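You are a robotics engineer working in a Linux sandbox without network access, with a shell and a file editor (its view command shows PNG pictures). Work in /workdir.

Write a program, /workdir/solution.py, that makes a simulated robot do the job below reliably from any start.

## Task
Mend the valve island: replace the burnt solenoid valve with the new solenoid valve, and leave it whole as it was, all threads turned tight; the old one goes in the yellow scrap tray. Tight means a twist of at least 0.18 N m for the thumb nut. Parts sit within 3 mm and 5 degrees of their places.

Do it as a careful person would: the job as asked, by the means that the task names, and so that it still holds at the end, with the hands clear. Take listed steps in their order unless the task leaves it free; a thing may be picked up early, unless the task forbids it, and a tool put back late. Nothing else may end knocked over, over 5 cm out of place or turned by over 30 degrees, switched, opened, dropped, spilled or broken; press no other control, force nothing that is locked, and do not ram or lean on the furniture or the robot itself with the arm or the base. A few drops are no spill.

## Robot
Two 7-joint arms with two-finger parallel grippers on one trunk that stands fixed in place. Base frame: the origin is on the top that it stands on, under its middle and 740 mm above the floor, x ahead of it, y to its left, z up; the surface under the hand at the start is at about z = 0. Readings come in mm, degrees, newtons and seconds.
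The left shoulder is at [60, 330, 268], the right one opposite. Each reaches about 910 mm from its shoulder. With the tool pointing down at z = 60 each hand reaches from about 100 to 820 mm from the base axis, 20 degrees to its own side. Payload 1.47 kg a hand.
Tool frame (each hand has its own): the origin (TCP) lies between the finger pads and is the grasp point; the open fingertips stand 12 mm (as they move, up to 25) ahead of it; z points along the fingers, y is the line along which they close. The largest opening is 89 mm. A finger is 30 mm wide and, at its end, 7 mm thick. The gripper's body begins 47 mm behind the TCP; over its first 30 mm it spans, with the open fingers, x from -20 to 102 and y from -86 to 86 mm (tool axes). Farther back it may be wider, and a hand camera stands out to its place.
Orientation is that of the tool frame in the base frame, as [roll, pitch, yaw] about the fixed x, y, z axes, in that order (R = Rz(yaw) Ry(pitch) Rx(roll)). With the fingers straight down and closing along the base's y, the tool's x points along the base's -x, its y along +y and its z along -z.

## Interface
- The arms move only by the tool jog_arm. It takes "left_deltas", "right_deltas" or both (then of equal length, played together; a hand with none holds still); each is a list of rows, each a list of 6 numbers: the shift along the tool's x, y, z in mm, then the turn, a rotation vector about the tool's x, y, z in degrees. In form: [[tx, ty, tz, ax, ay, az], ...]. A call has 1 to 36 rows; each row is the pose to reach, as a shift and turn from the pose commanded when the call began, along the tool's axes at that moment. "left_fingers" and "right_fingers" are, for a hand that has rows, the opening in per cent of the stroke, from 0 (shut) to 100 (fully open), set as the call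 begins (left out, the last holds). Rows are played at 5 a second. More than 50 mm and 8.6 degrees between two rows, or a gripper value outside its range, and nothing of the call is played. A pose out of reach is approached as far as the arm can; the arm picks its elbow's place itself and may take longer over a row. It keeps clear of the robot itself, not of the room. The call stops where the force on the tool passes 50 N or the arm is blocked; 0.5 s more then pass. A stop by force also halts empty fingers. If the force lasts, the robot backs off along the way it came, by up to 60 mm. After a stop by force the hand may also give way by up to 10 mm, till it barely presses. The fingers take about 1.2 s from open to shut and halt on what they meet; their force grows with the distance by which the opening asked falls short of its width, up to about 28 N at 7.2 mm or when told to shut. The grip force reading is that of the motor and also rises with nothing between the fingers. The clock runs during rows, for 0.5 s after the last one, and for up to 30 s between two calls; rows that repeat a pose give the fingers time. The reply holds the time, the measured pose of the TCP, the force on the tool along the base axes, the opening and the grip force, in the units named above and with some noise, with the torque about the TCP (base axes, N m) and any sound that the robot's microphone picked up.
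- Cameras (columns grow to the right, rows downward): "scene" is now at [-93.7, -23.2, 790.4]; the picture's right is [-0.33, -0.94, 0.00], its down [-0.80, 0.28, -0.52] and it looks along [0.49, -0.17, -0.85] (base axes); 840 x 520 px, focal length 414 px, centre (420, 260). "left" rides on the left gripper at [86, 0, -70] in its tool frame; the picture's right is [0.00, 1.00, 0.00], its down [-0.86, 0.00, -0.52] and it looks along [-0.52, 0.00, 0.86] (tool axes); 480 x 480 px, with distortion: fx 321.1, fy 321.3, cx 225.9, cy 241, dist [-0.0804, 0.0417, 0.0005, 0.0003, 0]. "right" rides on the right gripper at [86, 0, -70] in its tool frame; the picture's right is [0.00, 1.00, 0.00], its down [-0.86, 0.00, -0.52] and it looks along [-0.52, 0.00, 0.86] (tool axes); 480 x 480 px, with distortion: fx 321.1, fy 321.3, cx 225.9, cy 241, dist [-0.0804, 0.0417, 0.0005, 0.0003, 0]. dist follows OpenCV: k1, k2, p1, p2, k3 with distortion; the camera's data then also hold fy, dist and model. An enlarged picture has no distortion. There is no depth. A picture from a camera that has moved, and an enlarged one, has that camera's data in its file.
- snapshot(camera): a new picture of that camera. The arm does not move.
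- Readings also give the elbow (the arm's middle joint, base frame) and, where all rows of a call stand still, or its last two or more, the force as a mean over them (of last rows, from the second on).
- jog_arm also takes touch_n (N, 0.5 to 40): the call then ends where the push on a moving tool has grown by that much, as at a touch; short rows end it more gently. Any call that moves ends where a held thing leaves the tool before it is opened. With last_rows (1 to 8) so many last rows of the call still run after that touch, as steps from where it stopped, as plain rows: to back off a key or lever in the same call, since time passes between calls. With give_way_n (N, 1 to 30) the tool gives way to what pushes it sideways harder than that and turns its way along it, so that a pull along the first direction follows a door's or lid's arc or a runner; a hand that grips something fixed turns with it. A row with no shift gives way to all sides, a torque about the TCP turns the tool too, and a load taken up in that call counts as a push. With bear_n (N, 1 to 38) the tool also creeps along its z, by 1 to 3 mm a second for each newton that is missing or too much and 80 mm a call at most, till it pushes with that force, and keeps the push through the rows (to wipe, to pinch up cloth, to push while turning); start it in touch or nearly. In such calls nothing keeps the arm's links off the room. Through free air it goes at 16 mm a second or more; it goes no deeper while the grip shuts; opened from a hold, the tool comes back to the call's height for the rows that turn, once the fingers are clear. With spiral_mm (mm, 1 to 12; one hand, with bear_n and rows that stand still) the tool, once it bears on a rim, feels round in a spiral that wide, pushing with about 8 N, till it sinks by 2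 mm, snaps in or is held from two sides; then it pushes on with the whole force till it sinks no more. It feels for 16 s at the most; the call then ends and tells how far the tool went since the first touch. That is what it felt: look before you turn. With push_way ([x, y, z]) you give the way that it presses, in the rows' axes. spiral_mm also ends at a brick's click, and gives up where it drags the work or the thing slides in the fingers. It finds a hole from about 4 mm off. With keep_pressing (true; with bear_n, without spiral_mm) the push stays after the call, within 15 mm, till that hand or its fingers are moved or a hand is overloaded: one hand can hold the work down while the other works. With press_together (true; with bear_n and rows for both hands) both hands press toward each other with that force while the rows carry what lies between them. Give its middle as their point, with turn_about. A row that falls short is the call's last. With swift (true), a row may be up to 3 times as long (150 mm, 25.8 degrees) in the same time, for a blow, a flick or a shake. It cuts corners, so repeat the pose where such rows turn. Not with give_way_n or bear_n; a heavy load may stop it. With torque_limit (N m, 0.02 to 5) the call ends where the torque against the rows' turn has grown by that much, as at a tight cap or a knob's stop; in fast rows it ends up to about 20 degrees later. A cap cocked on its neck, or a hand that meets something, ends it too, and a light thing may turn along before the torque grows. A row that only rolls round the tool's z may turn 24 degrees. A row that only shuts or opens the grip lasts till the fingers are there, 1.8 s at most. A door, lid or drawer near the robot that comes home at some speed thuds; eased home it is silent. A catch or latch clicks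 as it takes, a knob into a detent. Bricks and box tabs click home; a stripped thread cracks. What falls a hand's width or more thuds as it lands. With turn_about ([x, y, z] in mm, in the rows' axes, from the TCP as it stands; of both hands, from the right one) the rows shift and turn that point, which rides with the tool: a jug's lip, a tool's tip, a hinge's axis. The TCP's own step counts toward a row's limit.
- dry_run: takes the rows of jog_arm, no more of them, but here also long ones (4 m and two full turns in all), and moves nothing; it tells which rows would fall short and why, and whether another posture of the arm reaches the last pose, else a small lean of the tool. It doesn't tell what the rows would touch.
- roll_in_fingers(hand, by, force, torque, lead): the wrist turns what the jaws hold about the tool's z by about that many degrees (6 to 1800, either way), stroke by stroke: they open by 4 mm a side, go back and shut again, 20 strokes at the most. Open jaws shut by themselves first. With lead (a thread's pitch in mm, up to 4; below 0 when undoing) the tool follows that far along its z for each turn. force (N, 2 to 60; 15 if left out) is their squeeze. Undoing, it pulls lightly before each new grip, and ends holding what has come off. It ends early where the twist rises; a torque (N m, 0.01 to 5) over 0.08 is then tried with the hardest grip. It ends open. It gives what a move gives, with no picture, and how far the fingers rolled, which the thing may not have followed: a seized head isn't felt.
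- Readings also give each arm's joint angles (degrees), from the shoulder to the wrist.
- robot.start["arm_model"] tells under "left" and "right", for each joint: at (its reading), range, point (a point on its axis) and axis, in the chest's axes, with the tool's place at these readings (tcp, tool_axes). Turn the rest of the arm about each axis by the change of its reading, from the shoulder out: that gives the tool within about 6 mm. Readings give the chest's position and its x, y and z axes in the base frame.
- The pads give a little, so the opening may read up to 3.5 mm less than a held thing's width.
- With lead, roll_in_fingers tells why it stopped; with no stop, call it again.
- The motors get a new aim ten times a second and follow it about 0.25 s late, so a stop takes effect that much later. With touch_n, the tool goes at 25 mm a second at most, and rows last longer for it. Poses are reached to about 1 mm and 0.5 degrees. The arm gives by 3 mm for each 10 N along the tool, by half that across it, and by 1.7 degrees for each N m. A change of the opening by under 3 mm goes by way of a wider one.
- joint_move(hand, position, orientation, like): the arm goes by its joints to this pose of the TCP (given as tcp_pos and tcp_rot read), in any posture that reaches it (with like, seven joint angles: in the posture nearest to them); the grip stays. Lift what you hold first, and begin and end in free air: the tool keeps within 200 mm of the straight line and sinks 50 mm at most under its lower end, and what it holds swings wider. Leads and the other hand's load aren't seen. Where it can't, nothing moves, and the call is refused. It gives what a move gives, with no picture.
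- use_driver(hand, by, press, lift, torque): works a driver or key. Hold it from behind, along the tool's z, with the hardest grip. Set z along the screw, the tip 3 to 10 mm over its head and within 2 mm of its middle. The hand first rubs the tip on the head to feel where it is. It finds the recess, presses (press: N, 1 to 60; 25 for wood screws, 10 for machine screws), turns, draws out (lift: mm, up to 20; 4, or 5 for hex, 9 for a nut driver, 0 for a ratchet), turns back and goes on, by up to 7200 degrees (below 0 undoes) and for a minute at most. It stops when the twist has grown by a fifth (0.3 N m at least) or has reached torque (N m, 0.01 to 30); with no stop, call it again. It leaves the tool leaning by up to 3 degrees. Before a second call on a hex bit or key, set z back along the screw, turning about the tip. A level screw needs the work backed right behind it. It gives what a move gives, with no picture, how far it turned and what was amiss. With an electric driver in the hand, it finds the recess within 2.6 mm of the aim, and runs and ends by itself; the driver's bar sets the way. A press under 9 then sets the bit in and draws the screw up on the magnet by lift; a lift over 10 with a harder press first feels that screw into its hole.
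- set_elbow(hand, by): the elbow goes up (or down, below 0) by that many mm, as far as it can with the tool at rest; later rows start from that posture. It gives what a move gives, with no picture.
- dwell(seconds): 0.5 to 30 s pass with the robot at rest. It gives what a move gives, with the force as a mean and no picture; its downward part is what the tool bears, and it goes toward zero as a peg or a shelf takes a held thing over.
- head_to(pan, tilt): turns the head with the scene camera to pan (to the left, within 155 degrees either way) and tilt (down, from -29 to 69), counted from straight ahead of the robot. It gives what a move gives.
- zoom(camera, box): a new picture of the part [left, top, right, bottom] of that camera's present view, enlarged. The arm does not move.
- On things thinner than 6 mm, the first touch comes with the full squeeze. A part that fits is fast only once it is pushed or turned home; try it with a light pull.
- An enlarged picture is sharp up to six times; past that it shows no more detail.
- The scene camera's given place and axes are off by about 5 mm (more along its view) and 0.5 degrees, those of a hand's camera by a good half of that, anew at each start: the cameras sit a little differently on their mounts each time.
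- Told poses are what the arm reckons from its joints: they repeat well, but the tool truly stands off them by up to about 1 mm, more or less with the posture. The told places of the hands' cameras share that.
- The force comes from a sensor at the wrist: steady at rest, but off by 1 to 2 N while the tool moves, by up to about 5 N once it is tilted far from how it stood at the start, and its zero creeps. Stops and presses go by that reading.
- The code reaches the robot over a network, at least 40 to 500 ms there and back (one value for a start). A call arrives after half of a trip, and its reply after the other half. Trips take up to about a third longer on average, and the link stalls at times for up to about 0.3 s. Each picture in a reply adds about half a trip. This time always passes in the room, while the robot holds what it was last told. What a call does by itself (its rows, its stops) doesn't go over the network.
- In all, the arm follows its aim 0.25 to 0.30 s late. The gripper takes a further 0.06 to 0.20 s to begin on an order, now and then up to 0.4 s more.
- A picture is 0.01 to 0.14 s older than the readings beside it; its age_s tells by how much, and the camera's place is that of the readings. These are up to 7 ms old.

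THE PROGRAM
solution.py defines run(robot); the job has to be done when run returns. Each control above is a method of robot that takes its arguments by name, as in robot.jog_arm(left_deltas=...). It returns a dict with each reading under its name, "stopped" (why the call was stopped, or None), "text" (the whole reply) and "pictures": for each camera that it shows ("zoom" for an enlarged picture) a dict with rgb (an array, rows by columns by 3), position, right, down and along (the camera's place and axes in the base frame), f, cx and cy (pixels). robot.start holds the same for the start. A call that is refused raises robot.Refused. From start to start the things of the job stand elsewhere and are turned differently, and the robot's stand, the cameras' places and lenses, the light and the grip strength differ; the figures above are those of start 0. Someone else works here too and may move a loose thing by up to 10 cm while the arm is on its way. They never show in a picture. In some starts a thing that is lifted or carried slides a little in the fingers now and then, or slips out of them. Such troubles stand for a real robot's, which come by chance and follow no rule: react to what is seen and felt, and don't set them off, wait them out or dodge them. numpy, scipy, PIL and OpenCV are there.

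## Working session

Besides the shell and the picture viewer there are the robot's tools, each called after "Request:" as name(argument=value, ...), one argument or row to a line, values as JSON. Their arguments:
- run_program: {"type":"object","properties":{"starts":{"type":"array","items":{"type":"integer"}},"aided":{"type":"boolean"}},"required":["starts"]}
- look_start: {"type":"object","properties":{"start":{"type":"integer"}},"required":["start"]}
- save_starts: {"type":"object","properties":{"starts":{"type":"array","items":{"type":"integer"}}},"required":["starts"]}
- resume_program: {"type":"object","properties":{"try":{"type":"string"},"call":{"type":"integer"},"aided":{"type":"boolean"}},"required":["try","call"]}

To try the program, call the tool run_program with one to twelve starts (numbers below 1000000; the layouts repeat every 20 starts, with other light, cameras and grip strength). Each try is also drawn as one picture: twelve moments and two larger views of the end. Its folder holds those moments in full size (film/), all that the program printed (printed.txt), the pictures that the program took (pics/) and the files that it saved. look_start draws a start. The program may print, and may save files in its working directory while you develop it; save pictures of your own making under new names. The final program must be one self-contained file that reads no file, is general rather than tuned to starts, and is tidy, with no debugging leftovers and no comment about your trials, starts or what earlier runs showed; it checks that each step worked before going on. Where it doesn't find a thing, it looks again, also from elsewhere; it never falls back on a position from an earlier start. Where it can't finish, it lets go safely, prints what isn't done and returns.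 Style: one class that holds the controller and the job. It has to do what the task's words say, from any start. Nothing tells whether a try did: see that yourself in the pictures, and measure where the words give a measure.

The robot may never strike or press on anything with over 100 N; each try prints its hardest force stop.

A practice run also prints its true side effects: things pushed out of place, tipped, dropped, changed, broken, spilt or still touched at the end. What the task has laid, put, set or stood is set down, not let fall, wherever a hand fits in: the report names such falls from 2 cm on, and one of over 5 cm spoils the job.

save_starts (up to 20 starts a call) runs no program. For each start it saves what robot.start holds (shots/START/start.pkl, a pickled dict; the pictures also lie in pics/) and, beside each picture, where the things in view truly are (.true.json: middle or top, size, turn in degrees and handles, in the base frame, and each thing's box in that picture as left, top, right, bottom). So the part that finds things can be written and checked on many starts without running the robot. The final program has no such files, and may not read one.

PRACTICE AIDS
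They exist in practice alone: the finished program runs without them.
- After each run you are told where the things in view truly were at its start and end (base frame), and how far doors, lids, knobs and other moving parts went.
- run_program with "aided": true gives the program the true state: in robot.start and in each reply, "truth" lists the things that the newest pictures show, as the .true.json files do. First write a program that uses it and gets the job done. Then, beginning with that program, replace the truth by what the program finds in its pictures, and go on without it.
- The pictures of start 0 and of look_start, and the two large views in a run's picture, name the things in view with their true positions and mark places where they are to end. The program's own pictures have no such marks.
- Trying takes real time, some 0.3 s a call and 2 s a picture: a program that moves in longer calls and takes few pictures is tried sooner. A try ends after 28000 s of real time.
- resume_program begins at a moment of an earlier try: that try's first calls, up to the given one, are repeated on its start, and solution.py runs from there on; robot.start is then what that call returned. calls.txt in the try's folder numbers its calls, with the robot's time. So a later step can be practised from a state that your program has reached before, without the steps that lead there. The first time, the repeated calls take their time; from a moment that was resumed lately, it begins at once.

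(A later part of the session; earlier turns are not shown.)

Request:
look_start(
  start=9,
)

```text
clock: 0.0
left_tcp_pos: [526.9, 87.5, 352.6]
left_tcp_rot: [-180.0, 0.0, -180.0]
left_ft_force: [0.0, 0.0, 0.0]
left_ft_torque: [0.0, 0.0, 0.0]
left_opening: 89.0
left_grip_force: 0.1
left_joint angles: [11.3, 10.5, 18.4, 84.2, -3.3, 85.9, -150.3]
left_elbow: [156.9, 294.2, 547.2]
right_tcp_pos: [477.8, -463.8, 285.1]
right_tcp_rot: [-180.0, 0.0, -180.0]
right_ft_force: [0.0, 0.0, 0.0]
right_ft_torque: [0.0, 0.0, 0.0]
right_opening: 89.0
right_grip_force: 0.1
right_joint angles: [-66.1, -11.0, 44.6, 115.7, 8.1, 72.3, 155.6]
right_elbow: [86.0, -298.1, 563.0]
chest position: [-0.1, -0.0, 267.9]
chest axes: [[1.0, -0.0002, 0.0], [0.0002, 1.0, 0.0], [0.0, 0.0, 1.0]]
head pan, tilt: [-6.8, 65.3]
pictures: runs/021_start9/pics/000_scene.png, runs/021_start9/pics/000_right.png, runs/021_start9/pics/000_left.png
```

```bash
cd /workdir && wc -l src/*.py && cat build.sh
```

```text
  128 src/a_head.py
  220 src/b_motion.py
  224 src/c_vision.py
  190 src/d_find.py
  345 src/e_job.py
   98 src/z_dev.py
 1205 total
#!/bin/bash
# build.sh | build.sh dev [expfile] | build.sh resume RUN STEP [expfile]
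cd /workdir
cat src/[a-y]_*.py > solution.py
if [ "$1" = dev ]; then cat src/z_dev.py $2 >> solution.py; fi
if [ "$1" = resume ]; then cat src/z_dev.py $4 >> solution.py
python3 -c "
import base64,zlib
print('RESUME = (%r, $3)' % base64.b64encode(zlib.compress(open('runs/$2/state$3.pkl','rb').read())).decode())" >> solution.py; grep "^STEP $3 " runs/$2/log.txt; fi
python3 -m py_compile solution.py && rm -rf __pycache__; wc -l solution.py
```

```bash
cd /workdir && cat src/a_head.py src/b_motion.py
```

```text
"""Mend the valve island: swap the burnt solenoid valve for the new one.

Lengths are in mm, angles in degrees, and poses are 4 x 4 matrices in the base frame.
The island's frame lies on the table under the middle of the clamp bar, with x from
valve A to valve E and y toward the contact bridge. A part's frame lies under its foot.
"""
import itertools

import cv2
import numpy as np
from scipy.optimize import least_squares
from scipy.spatial.transform import Rotation

inv = np.linalg.inv
norm = np.linalg.norm


def frame(x=0.0, y=0.0, z=0.0, rx=0.0, ry=0.0, rz=0.0):
    """The pose made of a shift and a rotation vector."""
    pose = np.eye(4)
    pose[:3, :3] = cv2.Rodrigues(np.radians([rx, ry, rz], dtype=float))[0]
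    pose[:3, 3] = x, y, z
    return pose


def unframe(pose):
    return np.r_[pose[:3, 3], Rotation.from_matrix(pose[:3, :3]).as_rotvec(degrees=True)]


def apply(pose, points):
    return np.asarray(points, float) @ pose[:3, :3].T + pose[:3, 3]


def raised(pose, by):
    return frame(z=by) @ pose


def wrap(angle):
    return (angle + 180.0) % 360.0 - 180.0


def bearing(vector):
    return np.degrees(np.arctan2(vector[1], vector[0]))


def block(low, high, bevel=0.0):
    """The corners of a box with bevelled edges."""
    low, high = np.array(low, float), np.array(high, float)
    signs = np.array(list(itertools.product((-1, 1), repeat=3)))
    halves = [(high - low) / 2 - bevel * (1 - axis) for axis in np.eye(3)]
    return np.unique(np.vstack([(low + high) / 2 + signs * half for half in halves]), axis=0)


def drum(x, y, *rings):
    """The points of upright circles, each given as (radius, height)."""
    turn = np.linspace(0, 2 * np.pi, 24, endpoint=False)
    return np.vstack([np.c_[x + r * np.cos(turn), y + r * np.sin(turn), 0 * turn + z] for r, z in rings])


def moved(shape, pose):
    return [(hue, apply(pose, points), solid) for hue, points, solid in shape]


def corners(shape):
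    return np.vstack([points for _, points, _ in shape])


def beads(start, end, radius, count=5):
    """A row of spheres, each as (x, y, z, radius)."""
    return np.c_[np.linspace(start, end, count), np.full(count, radius)]


# A shape is a list of convex marks: (what sets it off from its surround, its points, is it solid).
YELLOW, RED, BLUE, LIGHT, DARK, ANY = range(6)
SLOTS = (-64, -32, 0, 32, 64)
NUTS = ("nut at A", "nut at E")


def valve_shape(body_hue, coil_hue):
    return [(body_hue, block((-10, -28, 9.5), (10, 28, 33), 1.5), True),
            (coil_hue, block((-10, 6, 33), (10, 28, 49), 1.5), True),
            (LIGHT, block((-5.6, 13, 49.2), (-2.4, 21, 49.2)), False),
            (LIGHT, block((2.4, 13, 49.2), (5.6, 21, 49.2)), False),
            (YELLOW, drum(0, -14, (4, 1), (4, 9), (3, 0)), True),
            (YELLOW, drum(0, 14, (3, 1), (3, 9), (2, 0)), True)]


NUT = [(YELLOW, drum(0, 0, (11.6, 4), (12.6, 5), (12.6, 14), (11.6, 15)), True),
       (DARK, drum(0, 0, (3.2, 15)), False),
       (YELLOW, drum(0, 0, (7, 0), (7, 4)), True)]
SHAPES = {
    "bridge": [(ANY, block((-96, -10, 10), (96, 10, 28), 2), True),
               (YELLOW, drum(-88, 0, (3, 1), (3, 10), (2, 0)), True),
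               (YELLOW, drum(88, 0, (2, 1), (2, 10), (1.2, 0)), True)]
              + [(YELLOW, drum(x + 7, 0, (2, 28.2)), False) for x in SLOTS]
              + [(LIGHT, block((x - 10, -6, 28), (x + 2, 6, 28)), False) for x in SLOTS],
    "bar": [(RED, block((-25, -6, 6), (25, 6, 22), 2.5), True),
            (ANY, block((-124, -8, 0), (124, 8, 6), 0.6), True)]
           + [(DARK, drum(x, 0, (3.5, 5.5)), False) for x in (-112, 112)],
    NUTS[0]: NUT,
    NUTS[1]: NUT,
    "new valve": valve_shape(BLUE, DARK),
    "burnt valve": valve_shape(ANY, ANY),
    "tray": [(YELLOW, np.vstack([drum(x, y, (10, 30), (4, 0)) for x in (-58.5, 58.5) for y in (-68.5, 68.5)]), True)],
    "leaflet": [(LIGHT, block((-210, 0, 0), (210, 2, 310)), True)],
    "manifold": [(ANY, block(low, high), True) for low, high in (
        ((-150, -26, 0), (150, 54, 34)), ((-95, 54, 0), (95, 125, 36)), ((-74, -16, 34), (74, 40, 58)),
        ((-95, 18, 34), (95, 40, 74)), ((-117, -5, 34), (-107, 5, 78)), ((107, -5, 34), (117, 5, 78)))],
}
HOMES = {"bridge": frame(0, 29, 64), "bar": frame(0, 0, 58), NUTS[0]: frame(-112, 0, 64), NUTS[1]: frame(112, 0, 64)}
SHAPES["island"] = (moved(SHAPES["bridge"], HOMES["bridge"]) + moved(SHAPES["bar"][:1], HOMES["bar"])
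                    + moved(NUT[:2], HOMES[NUTS[0]]) + moved(NUT[:2], HOMES[NUTS[1]]))
SHAPES["valve row"] = [mark for x in SLOTS for mark in moved(SHAPES["burnt valve"][:4], frame(x, 12, 25))]

# For each part: the TCP's height over its foot in the grip, its width between the fingers,
# and how far over its seat it first meets the island.
GRIPS = {"bridge": (42.5, 20, 10), "bar": (34.5, 12, 20), NUTS[0]: (33, 25, 14), NUTS[1]: (33, 25, 14),
         "new valve": (39.5, 56, 9), "burnt valve": (39.5, 56, 9)}

HANDS = ("left", "right")
DOWN = frame(rx=180)    # the tool pointing down, with its camera toward x
WRIST_TURN = 140        # how far the last joint is turned either way
TRAY_FLOOR = 4
PITCH = 1.0             # of the nuts' thread
THREAD = 5.7            # how far a nut rises before it is off its thread
TIGHT, FIRM = 0.25, 0.42    # the twists (N m) that a nut has to withstand, and that it is given at most
HOVER = 55              # how far over a grip the hand stands to look
LIKELY = 0.45           # the share of a thing's outline that a picture has to show


class ValveIslandMender:
    """The controller and the job.

    A step that cannot be done raises RuntimeError; a part that leaves the fingers raises InterruptedError.
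    """

    def __init__(self, robot):
        self.robot = robot
        self.reading = dict(robot.start)
        self.aim = {hand: self.tool(hand) for hand in HANDS}        # the commanded poses
        self.lenses, self.mount = {}, {}        # each camera's whole view, and its pose on what carries it
        for camera, picture in robot.start["pictures"].items():
            self.note_camera(camera, picture)
        self.hand = self.worker = HANDS[0]      # the hand now in use, and the one that works on the island
        self.island = np.eye(4)
        self.lies = {}                          # the pose of each thing that is not in the hand
        self.homes = {}                         # the pose of each part in its seat
        self.held, self.width = None, 0.0
        self.grip = self.seems = np.eye(4)      # the held part's pose in the tool's frame, and how a picture showed it
        self.cells, self.bare = None, None      # a grid over the table, and where it was seen to be empty
        self.sides = {}                         # from which side each part was gripped in its seat

    # ------------------------------------------------------------------ moving

    def call(self, control, **arguments):
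        reply = getattr(self.robot, control)(**arguments)
        self.reading.update(reply)
        return reply

    def read(self, name):
        return np.array(self.reading[f"{self.hand}_{name}"], float)

    def tool(self, hand=None):
        """The measured pose of a hand."""
        hand = hand or self.hand
        pose = frame(*self.reading[hand + "_tcp_pos"])
        pose[:3, :3] = Rotation.from_euler("xyz", self.reading[hand + "_tcp_rot"], degrees=True).as_matrix()
        return pose

    def rows(self, poses):
        return {self.hand + "_deltas": [unframe(inv(self.aim[self.hand]) @ pose).tolist() for pose in poses]}

    def play(self, poses, opening=None, **options):
        """Take the tool through these poses, with the fingers at an opening. Tells whether nothing stopped it."""
        if opening is not None:
            options[self.hand + "_fingers"] = float(np.clip((opening + 0.6) / 0.9, 0, 100)) if opening else 0
        for first in range(0, len(poses), 36):
            part = poses[first:first + 36]
            reply = self.call("jog_arm", **self.rows(part), **options)
            short = "out of reach" in reply["text"]
            self.aim[self.hand] = self.tool() if short or reply["stopped"] or "bear_n" in options else part[-1]
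            self.check_held()
            if short:
                raise RuntimeError("the arm cannot reach its goal")
            if reply["stopped"]:
                return False
        return True

    def line(self, goal, step=40.0):
        start = self.aim[self.hand]
        way = unframe(inv(start) @ goal)
        count = int(max(norm(way[:3]) / step, norm(way[3:]) / 8)) + 1
        return [start @ frame(*way * share) for share in np.arange(1, count + 1) / count]

    def move(self, goal, step=40.0, opening=None):
        """Go straight to a pose through free air."""
        if not self.play(self.line(goal, step) + [goal], opening):
            raise RuntimeError("the hand met something on its way")

    def feel(self, by, force, step=2.0):
        """Go up or down until the push has grown by a force. Tells whether it has."""
        start = self.aim[self.hand]
        goal = raised(start, by)
        if self.play(self.line(goal, step) + [goal], touch_n=force):
            return False
        self.aim[self.hand] = raised(start, self.tool()[2, 3] - start[2, 3])
        return True

    def weigh(self, pose):
        """Go to a pose close by, and tell the upward force on the tool at rest there."""
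        self.play(self.line(pose, 2.0) + [pose] * 3)
        return self.read("ft_force")[2]

    def fingers(self, opening):
        self.play([self.aim[self.hand]], opening)

    def check_held(self):
        if self.held and self.read("opening") < self.width - 5:
            name, self.held = self.held, None
            self.lies[name] = self.tool() @ self.grip
            raise InterruptedError(f"the {name} slipped out of the fingers")

    def travel(self, goal):
        """Go to a pose by the lowest way that is clear: straight up, across by the joints, straight down."""
        start = self.aim[self.hand]
        for height in (0, 70, 95, 115, 135, 160, 200, 260, 340, 450):
            first, last = (raised(pose, max(0.0, height - pose[2, 3])) for pose in (start, goal))
            ends = self.posture(first, self.read("joint angles")), self.posture(last)
            if ends[0] is not None and ends[1] is not None and all(
                    self.clearance(angles) > (14 if self.held else 8) for angles in np.linspace(*ends, 16)):
                break
        else:
            raise RuntimeError("no clear way for the arm")
        if first[2, 3] > start[2, 3]:
            self.move(first)
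        self.swing(last, ends[1])
        if last[2, 3] > goal[2, 3]:
            self.move(goal)

    def swing(self, goal, angles):
        """Go to a pose by the joints."""
        turn = Rotation.from_matrix(goal[:3, :3]).as_euler("xyz", degrees=True)
        try:
            reply = self.call("joint_move", hand=self.hand, position=goal[:3, 3].tolist(),
                              orientation=turn.tolist(), like=angles.tolist())
        except self.robot.Refused as refusal:
            raise RuntimeError(f"the arm cannot go there ({refusal})") from None
        self.aim[self.hand] = self.tool() if reply["stopped"] else goal
        self.check_held()
        if reply["stopped"]:
            raise RuntimeError("the hand met something on its way")

    def park(self, hand):
        """Draw a hand up high toward the place where it began, out of the way and out of the head's view."""
        self.hand = hand
        way = (self.robot.start[hand + "_tcp_pos"] - self.base()) * [1, 1, 0]
        goal = frame(*self.base() + 280 * way / norm(way) + [0, 0, 590])
        if self.lies:
            self.travel(goal @ frame(rz=bearing(way)) @ DOWN)
        else:
            goal[:3, :3] = self.aim[hand][:3, :3]
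            self.move(goal, 48)

    # ------------------------------------------------------------------ the arms and the room around them

    def base(self, hand=None):
        return np.array(self.robot.start["arm_model"][hand or self.hand]["point"][0]) * [1, 1, 0]

    def azimuth(self, pose):
        return bearing(pose[:3, 3] - self.base())

    def links(self, hand, angles):
        """The tool's pose, and each joint's place and axis, at these joint angles."""
        arm = self.robot.start["arm_model"][hand]
        pose = frame(*self.robot.start["chest position"])
        places, axes = [], []
        for place, axis, turn in zip(np.array(arm["point"]), np.array(arm["axis"]), angles - arm["at"]):
            places.append(apply(pose, place))
            axes.append(pose[:3, :3] @ axis)
            spin = frame(0, 0, 0, *axis * turn)
            spin[:3, 3] = place - spin[:3, :3] @ place
            pose = pose @ spin
        tool = frame(*arm["tcp"])
        tool[:3, :3] = np.transpose(arm["tool_axes"])
        return pose @ tool, np.array(places), np.array(axes)

    def posture(self, goal, near=None):
        """Joint angles that reach a pose, or None: those nearest to some given ones, else with the elbow on top."""
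        arm = self.robot.start["arm_model"][self.hand]
        sense, azimuth = np.sign(arm["axis"][0][2]), self.azimuth(goal @ frame(z=-200))
        angles = near
        if near is None:
            angles = np.array([sense * azimuth, -20, 0, 130, 0, 70, sense * wrap(azimuth - bearing(goal[:3, 0]))])
        for _ in range(40):
            tool, places, axes = self.links(self.hand, angles)
            error = np.r_[(goal - tool)[:3, 3] / 200, np.radians(unframe(goal @ inv(tool))[3:])]
            if norm(error) < 2e-3:
                low, high = np.transpose(arm["range"])
                turned = near is None and abs(angles[6]) > WRIST_TURN + 4
                return None if turned or np.any(angles < low + 2) or np.any(angles > high - 2) else angles
            slopes = np.vstack([np.cross(axes, tool[:3, 3] - places).T / 200, axes.T])
            slopes[:, 2] *= near is not None
            step = slopes.T @ np.linalg.solve(slopes @ slopes.T + 1e-4 * np.eye(6), error)
            angles = angles + np.degrees(step) * min(1.0, 0.3 / np.abs(step).max())
        return None

    def bulk(self, hand, angles, opening, laden=False):
        """Spheres that cover an arm: its column, its links, and its hand with what that holds."""
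        tool, places, axes = self.links(hand, angles)
        shoulder, elbow, wrist = places[1], places[3], places[4]
        column = np.vstack([beads(self.base(hand), shoulder, 55), beads(shoulder, shoulder - 80 * axes[1], 55, 2)])
        links = np.vstack([beads(shoulder - 40 * axes[1], elbow, 62), beads(elbow, wrist, 55, 7)])
        half, tip = opening / 2, self.tip_reach(opening)
        side = np.array([(10, half + 3, tip - 5, 5), (-10, half + 3, tip - 5, 5), (7, half + 6, tip - 22, 9),
                         (-7, half + 6, tip - 22, 9), (0, half + 14, -35, 16), (0, half + 22, -62, 22), (78, 22, -72, 26)])
        gripper = np.vstack([side, side * [1, -1, 1, 1], beads((0, 0, -105), (0, 0, -250), 52, 4)])
        if laden and self.held:
            outline = corners(SHAPES[self.held])
            low, high = outline.min(0), outline.max(0)
            load = np.vstack([beads((low[0], y, z), (high[0], y, z), 0, 11)
                              for y in np.linspace(low[1], high[1], 3) for z in (low[2], high[2])])
            gripper = np.vstack([gripper, np.c_[apply(self.grip, load[:, :3]), load[:, 3]]])
        gripper[:, :3] = apply(tool, gripper[:, :3])
        return column, links, gripper

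    def gaps(self, points, name):
        """How far each point is from a thing."""
        local = apply(inv(self.lies[name]), points)
        return np.min([norm(local - np.clip(local, mark.min(0), mark.max(0)), axis=-1)
                       for _, mark, solid in SHAPES[name] if solid], axis=0)

    def clearance(self, angles, opening=None, without=None, laden=True):
        """How near the arm in use comes, at these joint angles, to the things or to the rest of the robot."""
        other = HANDS[self.hand == HANDS[0]]
        column, links, gripper = self.bulk(self.hand, angles, opening or self.read("opening"), laden)
        robot = np.vstack([*self.bulk(other, np.array(self.reading[other + "_joint angles"]), 89),
                           beads((0, 0, 20), (0, 0, 110), 52, 3),
                           beads((0, 0, 120), self.mount["scene"][:3, 3], 22, 20)])
        arm = np.vstack([links, gripper])
        gaps = [(norm(mine[:, None, :3] - theirs[:, :3], axis=2) - mine[:, 3:] - theirs[:, 3]).min()
                for mine, theirs in ((arm, robot), (gripper, column))]
        return min(gaps + [(self.gaps(arm[:, :3], name) - arm[:, 3]).min() for name in self.lies if name != without])

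    def room(self, pose, opening=None, without=None, laden=True):
        """The clearance of the arm with the tool at a pose; far below zero if it cannot get there."""
        angles = self.posture(pose)
        return -999.0 if angles is None else self.clearance(angles, opening, without, laden)
```

```bash
cd /workdir && cat src/e_job.py
```

```text
    # ------------------------------------------------------------------ handling

    def grasp(self, name, pose, turn, lean=0):
        """The tool's pose for a grip on a part: turned about the upright, and leaning with the camera up."""
        return pose @ frame(z=GRIPS[name][0] - 14, rz=turn) @ frame(ry=-lean) @ frame(z=14) @ DOWN

    def choose_grasp(self, name):
        """The best way to take a loose part: (hand, turn, lean, width, whether it can be fitted as so held)."""
        pose, options = self.lies[name], []
        turns = (0, 180) if name in ("bridge", "bar") else (0, 180, 90, 270)
        for hand, turn, lean in itertools.product(HANDS, turns, (0, 15, -15, 30, -30)):
            across = "valve" in name and turn in (90, 270)
            fit = hand == self.worker and not across and (lean == 0 or lean == 15 and "valve" in name)
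            cost = abs(lean) / 8 + 10 * (not fit) + 2 * (hand != self.worker) + (turn != self.sides.get(name, turn))
            options.append((cost, hand, turn, lean, 20 if across else GRIPS[name][1], fit))
        best, merit = None, -np.inf
        for cost, self.hand, turn, lean, width, fit in sorted(options):
            if 15 - cost <= merit:
                break
            grasp = self.grasp(name, pose, turn, lean)
            room = self.room(grasp, width + 14, name)
            if room > 0 and min(room, 15) - cost > merit and self.room(raised(grasp, HOVER), 89, name) > 0:
                best, merit = (self.hand, turn, lean, width, fit), min(room, 15) - cost
        return best

    def use(self, hand):
        """Go on with a hand; the one used till now is parked if it is the other."""
        if hand != self.hand:
            self.park(self.hand)
            self.hand = hand

    def close_on(self, name, turn, lean, width, gap):
        """From above, go down round a part and grip it. Tells whether it is held."""
        grasp = self.grasp(name, self.lies[name], turn, lean)
        above = raised(grasp, self.aim[self.hand][2, 3] - grasp[2, 3])
        self.move(above, opening=width + gap)
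        if not self.feel(grasp[2, 3] - above[2, 3], 6, 5):
            self.fingers(0)
            if abs(self.read("opening") - width) < 3.6:
                self.hold(name, width, grasp, self.lies.pop(name))
                return True
            self.fingers(width + gap)
        self.move(above)
        return False

    def hold(self, name, width, grasp, pose):
        """Note a part as held. The fingers centre it, but along their faces it stays where it was."""
        offset = unframe(inv(self.tool()) @ grasp) * [1, 0, 1, 0, 1, 0]
        self.held, self.width, self.grip = name, width, frame(*offset) @ inv(grasp) @ pose
        self.seems = self.sight()

    def pick(self, name):
        """Take a loose part from the table. Tells whether it can be fitted as it is held."""
        for _ in range(8):
            used = self.hand
            choice = self.choose_grasp(name)
            self.hand = used
            if choice is None:
                raise RuntimeError(f"no hand can get at the {name}")
            hand, turn, lean, width, fit = choice
            self.use(hand)
            believed = self.lies[name]
            self.travel(raised(self.grasp(name, believed, turn, lean), HOVER))
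            pose, score = self.fit_flat(self.look(name, believed, 25), SHAPES[name], believed, (12, 8, 4, 2.5, 1.5, 0.8))
            if score < LIKELY:
                self.search(name)
                continue
            self.lies[name] = pose
            if norm(unframe(inv(believed) @ pose)[:5 if name in NUTS else 6]) > 8:
                continue
            if self.close_on(name, turn, lean, width, 14):
                if self.slide(self.grip, self.seems) < 2:
                    self.move(raised(self.aim[self.hand], 25))
                    return fit
                self.grip = self.seems
                self.release(14)
        raise RuntimeError(f"the {name} cannot be gripped")

    def sight(self):
        """The held part's pose in the tool's frame, as a new picture shows it."""
        believed = self.tool() @ self.grip
        view = self.look(self.held, believed, 15)
        fits = [self.fit_free(view, SHAPES[self.held], believed, self.tool() @ frame(z=18), spread, reaches)
                for spread, reaches in (((0.5, 0.001, 1, 0.001, 0.7, 0.001), (2.5, 1.5, 0.8)),
                                        ((2, 0.001, 4, 0.001, 4, 0.001), (12, 8, 4, 2.5, 1.5, 0.8)))]
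        return inv(self.tool()) @ fits[int(fits[1][1] > fits[0][1] + 0.1)][0]

    def slide(self, first, second):
        """How far the held part is seen to move between two poses in the tool's frame."""
        rays = [apply(inv(self.mount[self.hand]) @ pose, corners(SHAPES[self.held])) for pose in (first, second)]
        return np.median(norm(np.cross(*rays), axis=1) / norm(rays[0], axis=1))

    def regard(self):
        """Look at the held part, and allow for it if it has slid in the fingers."""
        seems = self.sight()
        if self.slide(self.seems, seems) > 0.7:
            self.grip, self.seems = seems @ inv(self.seems) @ self.grip, seems

    def release(self, gap):
        """Open the fingers and draw them up off the part."""
        name, self.held = self.held, None
        self.lies[name] = self.tool() @ self.grip
        self.fingers(self.width + gap)
        self.move(raised(self.aim[self.hand], HOVER))

    def set_down(self, pose):
        """Stand the held part at a pose, by touch."""
        name = self.held
        for _ in range(3):
            self.travel(raised(pose, 20) @ inv(self.grip))
            self.regard()
            self.move(raised(pose, 12) @ inv(self.grip))
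            if self.feel(-20, 3) and (self.tool() @ self.grip)[2, 3] < pose[2, 3] + 4:
                self.release(12)
                self.lies[name] = pose
                return
        raise RuntimeError(f"the {name} cannot be set down")

    def put_aside(self):
        """Stand the held part on the nearest bare place where the working hand can take it again."""
        name, used = self.held, self.hand
        free = self.bare.copy()
        for other in self.lies:
            free &= self.gaps(self.cells + [0, 0, 10], other) > (35 if other == "new valve" else 5)
        size = (np.ptp(corners(SHAPES[name]), axis=0)[:2] + 2 * (45 if "valve" in name else 25)) // 20 * 2 + 1
        free = cv2.erode(free.astype(np.uint8), np.ones(size.astype(int), np.uint8), borderValue=0) > 0
        places = self.cells[free & (norm(self.cells - self.base(self.worker), axis=-1) > 235)]
        yaw = bearing(self.island[:3, 0])
        for place in places[np.argsort(norm(places - self.tool()[:3, 3], axis=1))][::3]:
            for turn in (0, 180) if name in NUTS or "valve" in name else (0,):
                pose = frame(*place, rz=yaw + turn)
                rooms = [self.room(pose @ inv(self.grip), self.width + 14, None, False)]
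                self.hand = self.worker
                rooms.append(max(self.room(self.grasp(name, pose, side), GRIPS[name][1] + 14, None, False) for side in (0, 180)))
                self.hand = used
                if min(rooms) > 18:
                    return self.set_down(pose)
        raise RuntimeError(f"there is no room for the {name}")

    def carry(self, name, deliver, take=None):
        """Take a part and deliver it; if it slips out on the way, take it up from where it fell."""
        for _ in range(8):
            try:
                if take:
                    take, first = None, take
                    first(name)
                elif not self.pick(name) and deliver != self.put_aside:
                    self.put_aside()
                    continue
                return deliver()
            except InterruptedError as slip:
                print(slip)
                self.move(raised(self.aim[self.hand], 30), opening=89)
                self.search(name)
        raise RuntimeError(f"the {name} cannot be carried")

    # ------------------------------------------------------------------ work on the island

    def grip_seated(self, name, turn):
        for _ in range(3):
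            self.travel(raised(self.grasp(name, self.lies[name], turn), 35))
            if self.close_on(name, turn, 0, GRIPS[name][1], 7):
                return
        raise RuntimeError(f"the {name} cannot be gripped in its seat")

    def pull_out(self, name):
        """Draw a part straight up out of its seat."""
        turn = min((0, 180), key=lambda turn: abs(wrap(bearing(self.island[:3, 0]) + turn - self.azimuth(self.homes[name]))))
        self.sides[name] = turn
        self.grip_seated(name, turn)
        if self.feel(GRIPS[name][2] + 12, 35, 5):
            raise RuntimeError(f"the {name} does not come out")
        self.move(raised(self.aim[self.hand], max(0.0, 100 - (self.tool() @ self.grip)[2, 3])))
        self.regard()

    def height_over(self, home):
        return (self.tool() @ self.grip)[2, 3] - home[2, 3]

    def enter(self, home, rest, force):
        """Feel the held part into its seat and push it down to a height. Tells the force while it hung free."""
        entry = GRIPS[self.held][2]
        for attempt in range(5):
            self.travel(raised(home, max(entry + 8, 96 - home[2, 3])) @ inv(self.grip))
            self.regard()
            self.move(raised(home, self.height_over(home)) @ inv(self.grip))
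            slack = self.read("ft_force")[2]
            if self.feel(entry + 3 - self.height_over(home), 5, 5):
                continue
            self.feel(-entry - 5, 4)
            if attempt and self.height_over(home) > entry - 4:
                down = inv(self.aim[self.hand])[:3, :3] @ [0, 0, -1]
                self.play([self.aim[self.hand]] * 2, bear_n=8, spiral_mm=2 + attempt, push_way=down.tolist())
            self.feel(rest - self.height_over(home) - force / 2.5, force)
            if self.height_over(home) < rest + 2:
                return slack
        raise RuntimeError(f"the {self.held} does not go into its seat")

    def plug_in(self):
        """Push the held valve or bridge home, and try it with a light pull."""
        name, home = self.held, self.homes[self.held]
        for force in (20, 26, 32):
            slack = self.enter(home, 0, force)
            seated = raised(self.aim[self.hand], self.tool()[2, 3] - self.aim[self.hand][2, 3])
            if any(self.weigh(raised(seated, by)) < slack - 3 for by in (1.2, 2.1, 3)):
                self.weigh(raised(seated, -2))
                self.release(7)
                self.lies[name] = home
                return
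        raise RuntimeError(f"the {name} does not snap home")

    def lay_bar(self):
        self.enter(self.homes["bar"], 0, 6)
        self.release(7)
        self.lies["bar"] = self.homes["bar"]

    def scrap(self):
        """Set the held valve down in the middle of the tray."""
        for _ in range(4):
            tray = self.lies["tray"]
            poses = [tray @ frame(z=TRAY_FLOOR, rz=turn) for turn in range(0, 360, 30)]
            pose = max(poses, key=lambda pose: min(40, self.room(raised(pose, 40) @ inv(self.grip), None, "tray")))
            self.travel(raised(pose, 110) @ inv(self.grip))
            seen, score = self.fit_flat(self.look("tray", tray, 30), SHAPES["tray"], tray, (20, 12, 6, 4))
            if score < LIKELY:
                self.search("tray")
                continue
            del self.lies["tray"]
            try:
                return self.set_down(seen @ inv(tray) @ pose)
            finally:
                self.lies["tray"] = seen
        raise RuntimeError("the tray cannot be found")

    # ------------------------------------------------------------------ the thumb nuts

    def stroke_ends(self, name):
        """The least and the greatest heading for turning a nut at which opening fingers miss the post beside it."""
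        azimuth = self.azimuth(self.homes[name])
        post = bearing(self.island[:3, :3] @ [-17 * np.sign(HOMES[name][0, 3]), 20, 0])
        return [next(azimuth + sense * turn for turn in range(WRIST_TURN - 4, 60, -2)
                     if not 32 < abs(wrap(2 * (azimuth + sense * turn + 90 - post))) < 94) for sense in (-1, 1)]

    def over_nut(self, name, heading, rise):
        """The tool's pose on a nut that has risen so far from its seat."""
        return frame(*self.homes[name][:3, 3] + [0, 0, GRIPS[name][0] + rise], rz=heading) @ DOWN

    def roll(self, name, start, end, rise, step=23.0):
        count = int(abs(end - start) / step) + 1
        return [self.over_nut(name, heading, rise) for heading in np.linspace(start, end, count + 1)]

    def heading(self, name):
        azimuth = self.azimuth(self.homes[name])
        return azimuth + wrap(bearing(self.aim[self.hand][:3, 0]) - azimuth)

    def wind_back(self, name, end, rise):
        """Open the fingers and turn the wrist to a heading, high enough to pass the post."""
        rows = self.roll(name, self.heading(name), end, max(rise, 3.5)) + [self.over_nut(name, end, rise)]
        if not self.play([self.aim[self.hand]] + rows, GRIPS[name][1] + 7):
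            raise RuntimeError("the hand met something on its way")

    def unscrew(self, name):
        """Turn a nut off, stroke by stroke, till a light pull lifts it."""
        low, high = self.stroke_ends(name)
        self.grip_seated(name, low - bearing(self.homes[name][:3, 0]))
        self.held, rise = None, 0.0
        for _ in range(18):
            self.wind_back(name, low, rise)
            slack = self.read("ft_force")[2]
            rise = min(THREAD, rise + PITCH * (high - low) / 360)
            if not self.play([self.aim[self.hand]] + self.roll(name, low, high, rise), 0):
                raise RuntimeError(f"the {name} does not turn")
            if abs(self.read("opening") - GRIPS[name][1]) > 3.6:
                raise RuntimeError(f"the {name} is not between the fingers")
            if rise == THREAD and self.weigh(raised(self.aim[self.hand], 3)) > slack - 3 and not self.feel(16, 8, 4):
                self.hold(name, GRIPS[name][1], self.tool(), self.tool() @ inv(self.grasp(name, np.eye(4), 0)))
                self.check_held()
                return self.move(raised(self.aim[self.hand], 12))
        raise RuntimeError(f"the {name} does not come off")

    def twist(self, name, start, end, rise, step, limit):
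        """Take a fresh grip on a nut and turn it down. Tells whether the twist rose to the limit."""
        self.wind_back(name, start, rise)
        sink = 1.5 if rise >= THREAD else PITCH * (start - end) / 360
        rows = [self.aim[self.hand]] + self.roll(name, start, end, max(rise - sink, -0.5), step)
        stopped = not self.play(rows, 0, torque_limit=limit)
        if abs(self.read("opening") - GRIPS[name][1]) > 3.6:
            raise RuntimeError(f"the {name} is not between the fingers")
        return stopped

    def screw_on(self):
        """Set the held nut on its stud and turn it down till it is tight."""
        name, home = self.held, self.homes[self.held]
        low, high = self.stroke_ends(name)
        self.enter(frame(*home[:3, 3], rz=high - bearing(inv(self.grip)[:3, 0])), THREAD, 6)
        self.held, self.lies[name], rise = None, home, THREAD
        for _ in range(16):
            stopped = self.twist(name, high, low, rise, 23, 0.1)
            rise = max(0.0, rise - PITCH * (high - self.heading(name)) / 360)
            if stopped and self.twist(name, high, high - 60, rise, 3, TIGHT):
                self.twist(name, high, high - 60, rise, 3, FIRM)
                return self.wind_back(name, self.heading(name), HOVER / 2)
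        raise RuntimeError(f"the {name} does not get tight")

    # ------------------------------------------------------------------ the job

    def let_go(self):
        """Set down what is held, if that can be done, and draw the open hand up."""
        try:
            if self.held:
                self.put_aside()
        except (RuntimeError, InterruptedError) as trouble:
            print(trouble)
        self.held = None
        self.fingers(min(89.0, self.read("opening") + 8))
        self.play(self.line(raised(self.aim[self.hand], max(0.0, 220 - self.aim[self.hand][2, 3]))))

    def steps(self):
        return [("look round", self.survey),
                ("take the contact bridge off", lambda: self.carry("bridge", self.put_aside, self.pull_out)),
                ("take the nut at A off", lambda: self.carry(NUTS[0], self.put_aside, self.unscrew)),
                ("take the nut at E off", lambda: self.carry(NUTS[1], self.put_aside, self.unscrew)),
                ("take the clamp bar off", lambda: self.carry("bar", self.put_aside, self.pull_out)),
                ("find the burnt valve", self.find_burnt_valve),
                ("put the burnt valve in the tray", lambda: self.carry("burnt valve", self.scrap, self.pull_out)),
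                ("plug the new valve in", lambda: self.carry("new valve", self.plug_in)),
                ("lay the clamp bar on", lambda: self.carry("bar", self.lay_bar)),
                ("tighten the nut at A", lambda: self.carry(NUTS[0], self.screw_on)),
                ("tighten the nut at E", lambda: self.carry(NUTS[1], self.screw_on)),
                ("plug the contact bridge on", lambda: self.carry("bridge", self.plug_in))]

    def mend(self):
        steps = self.steps()
        for index, (words, step) in enumerate(steps):
            try:
                step()
            except (RuntimeError, self.robot.Refused) as trouble:
                print(f"Stopped: {trouble}. Not done: {'; '.join(words for words, _ in steps[index:])}.")
                break
            print("Done:", words)
        self.let_go()


def run(robot):
    ValveIslandMender(robot).mend()
```

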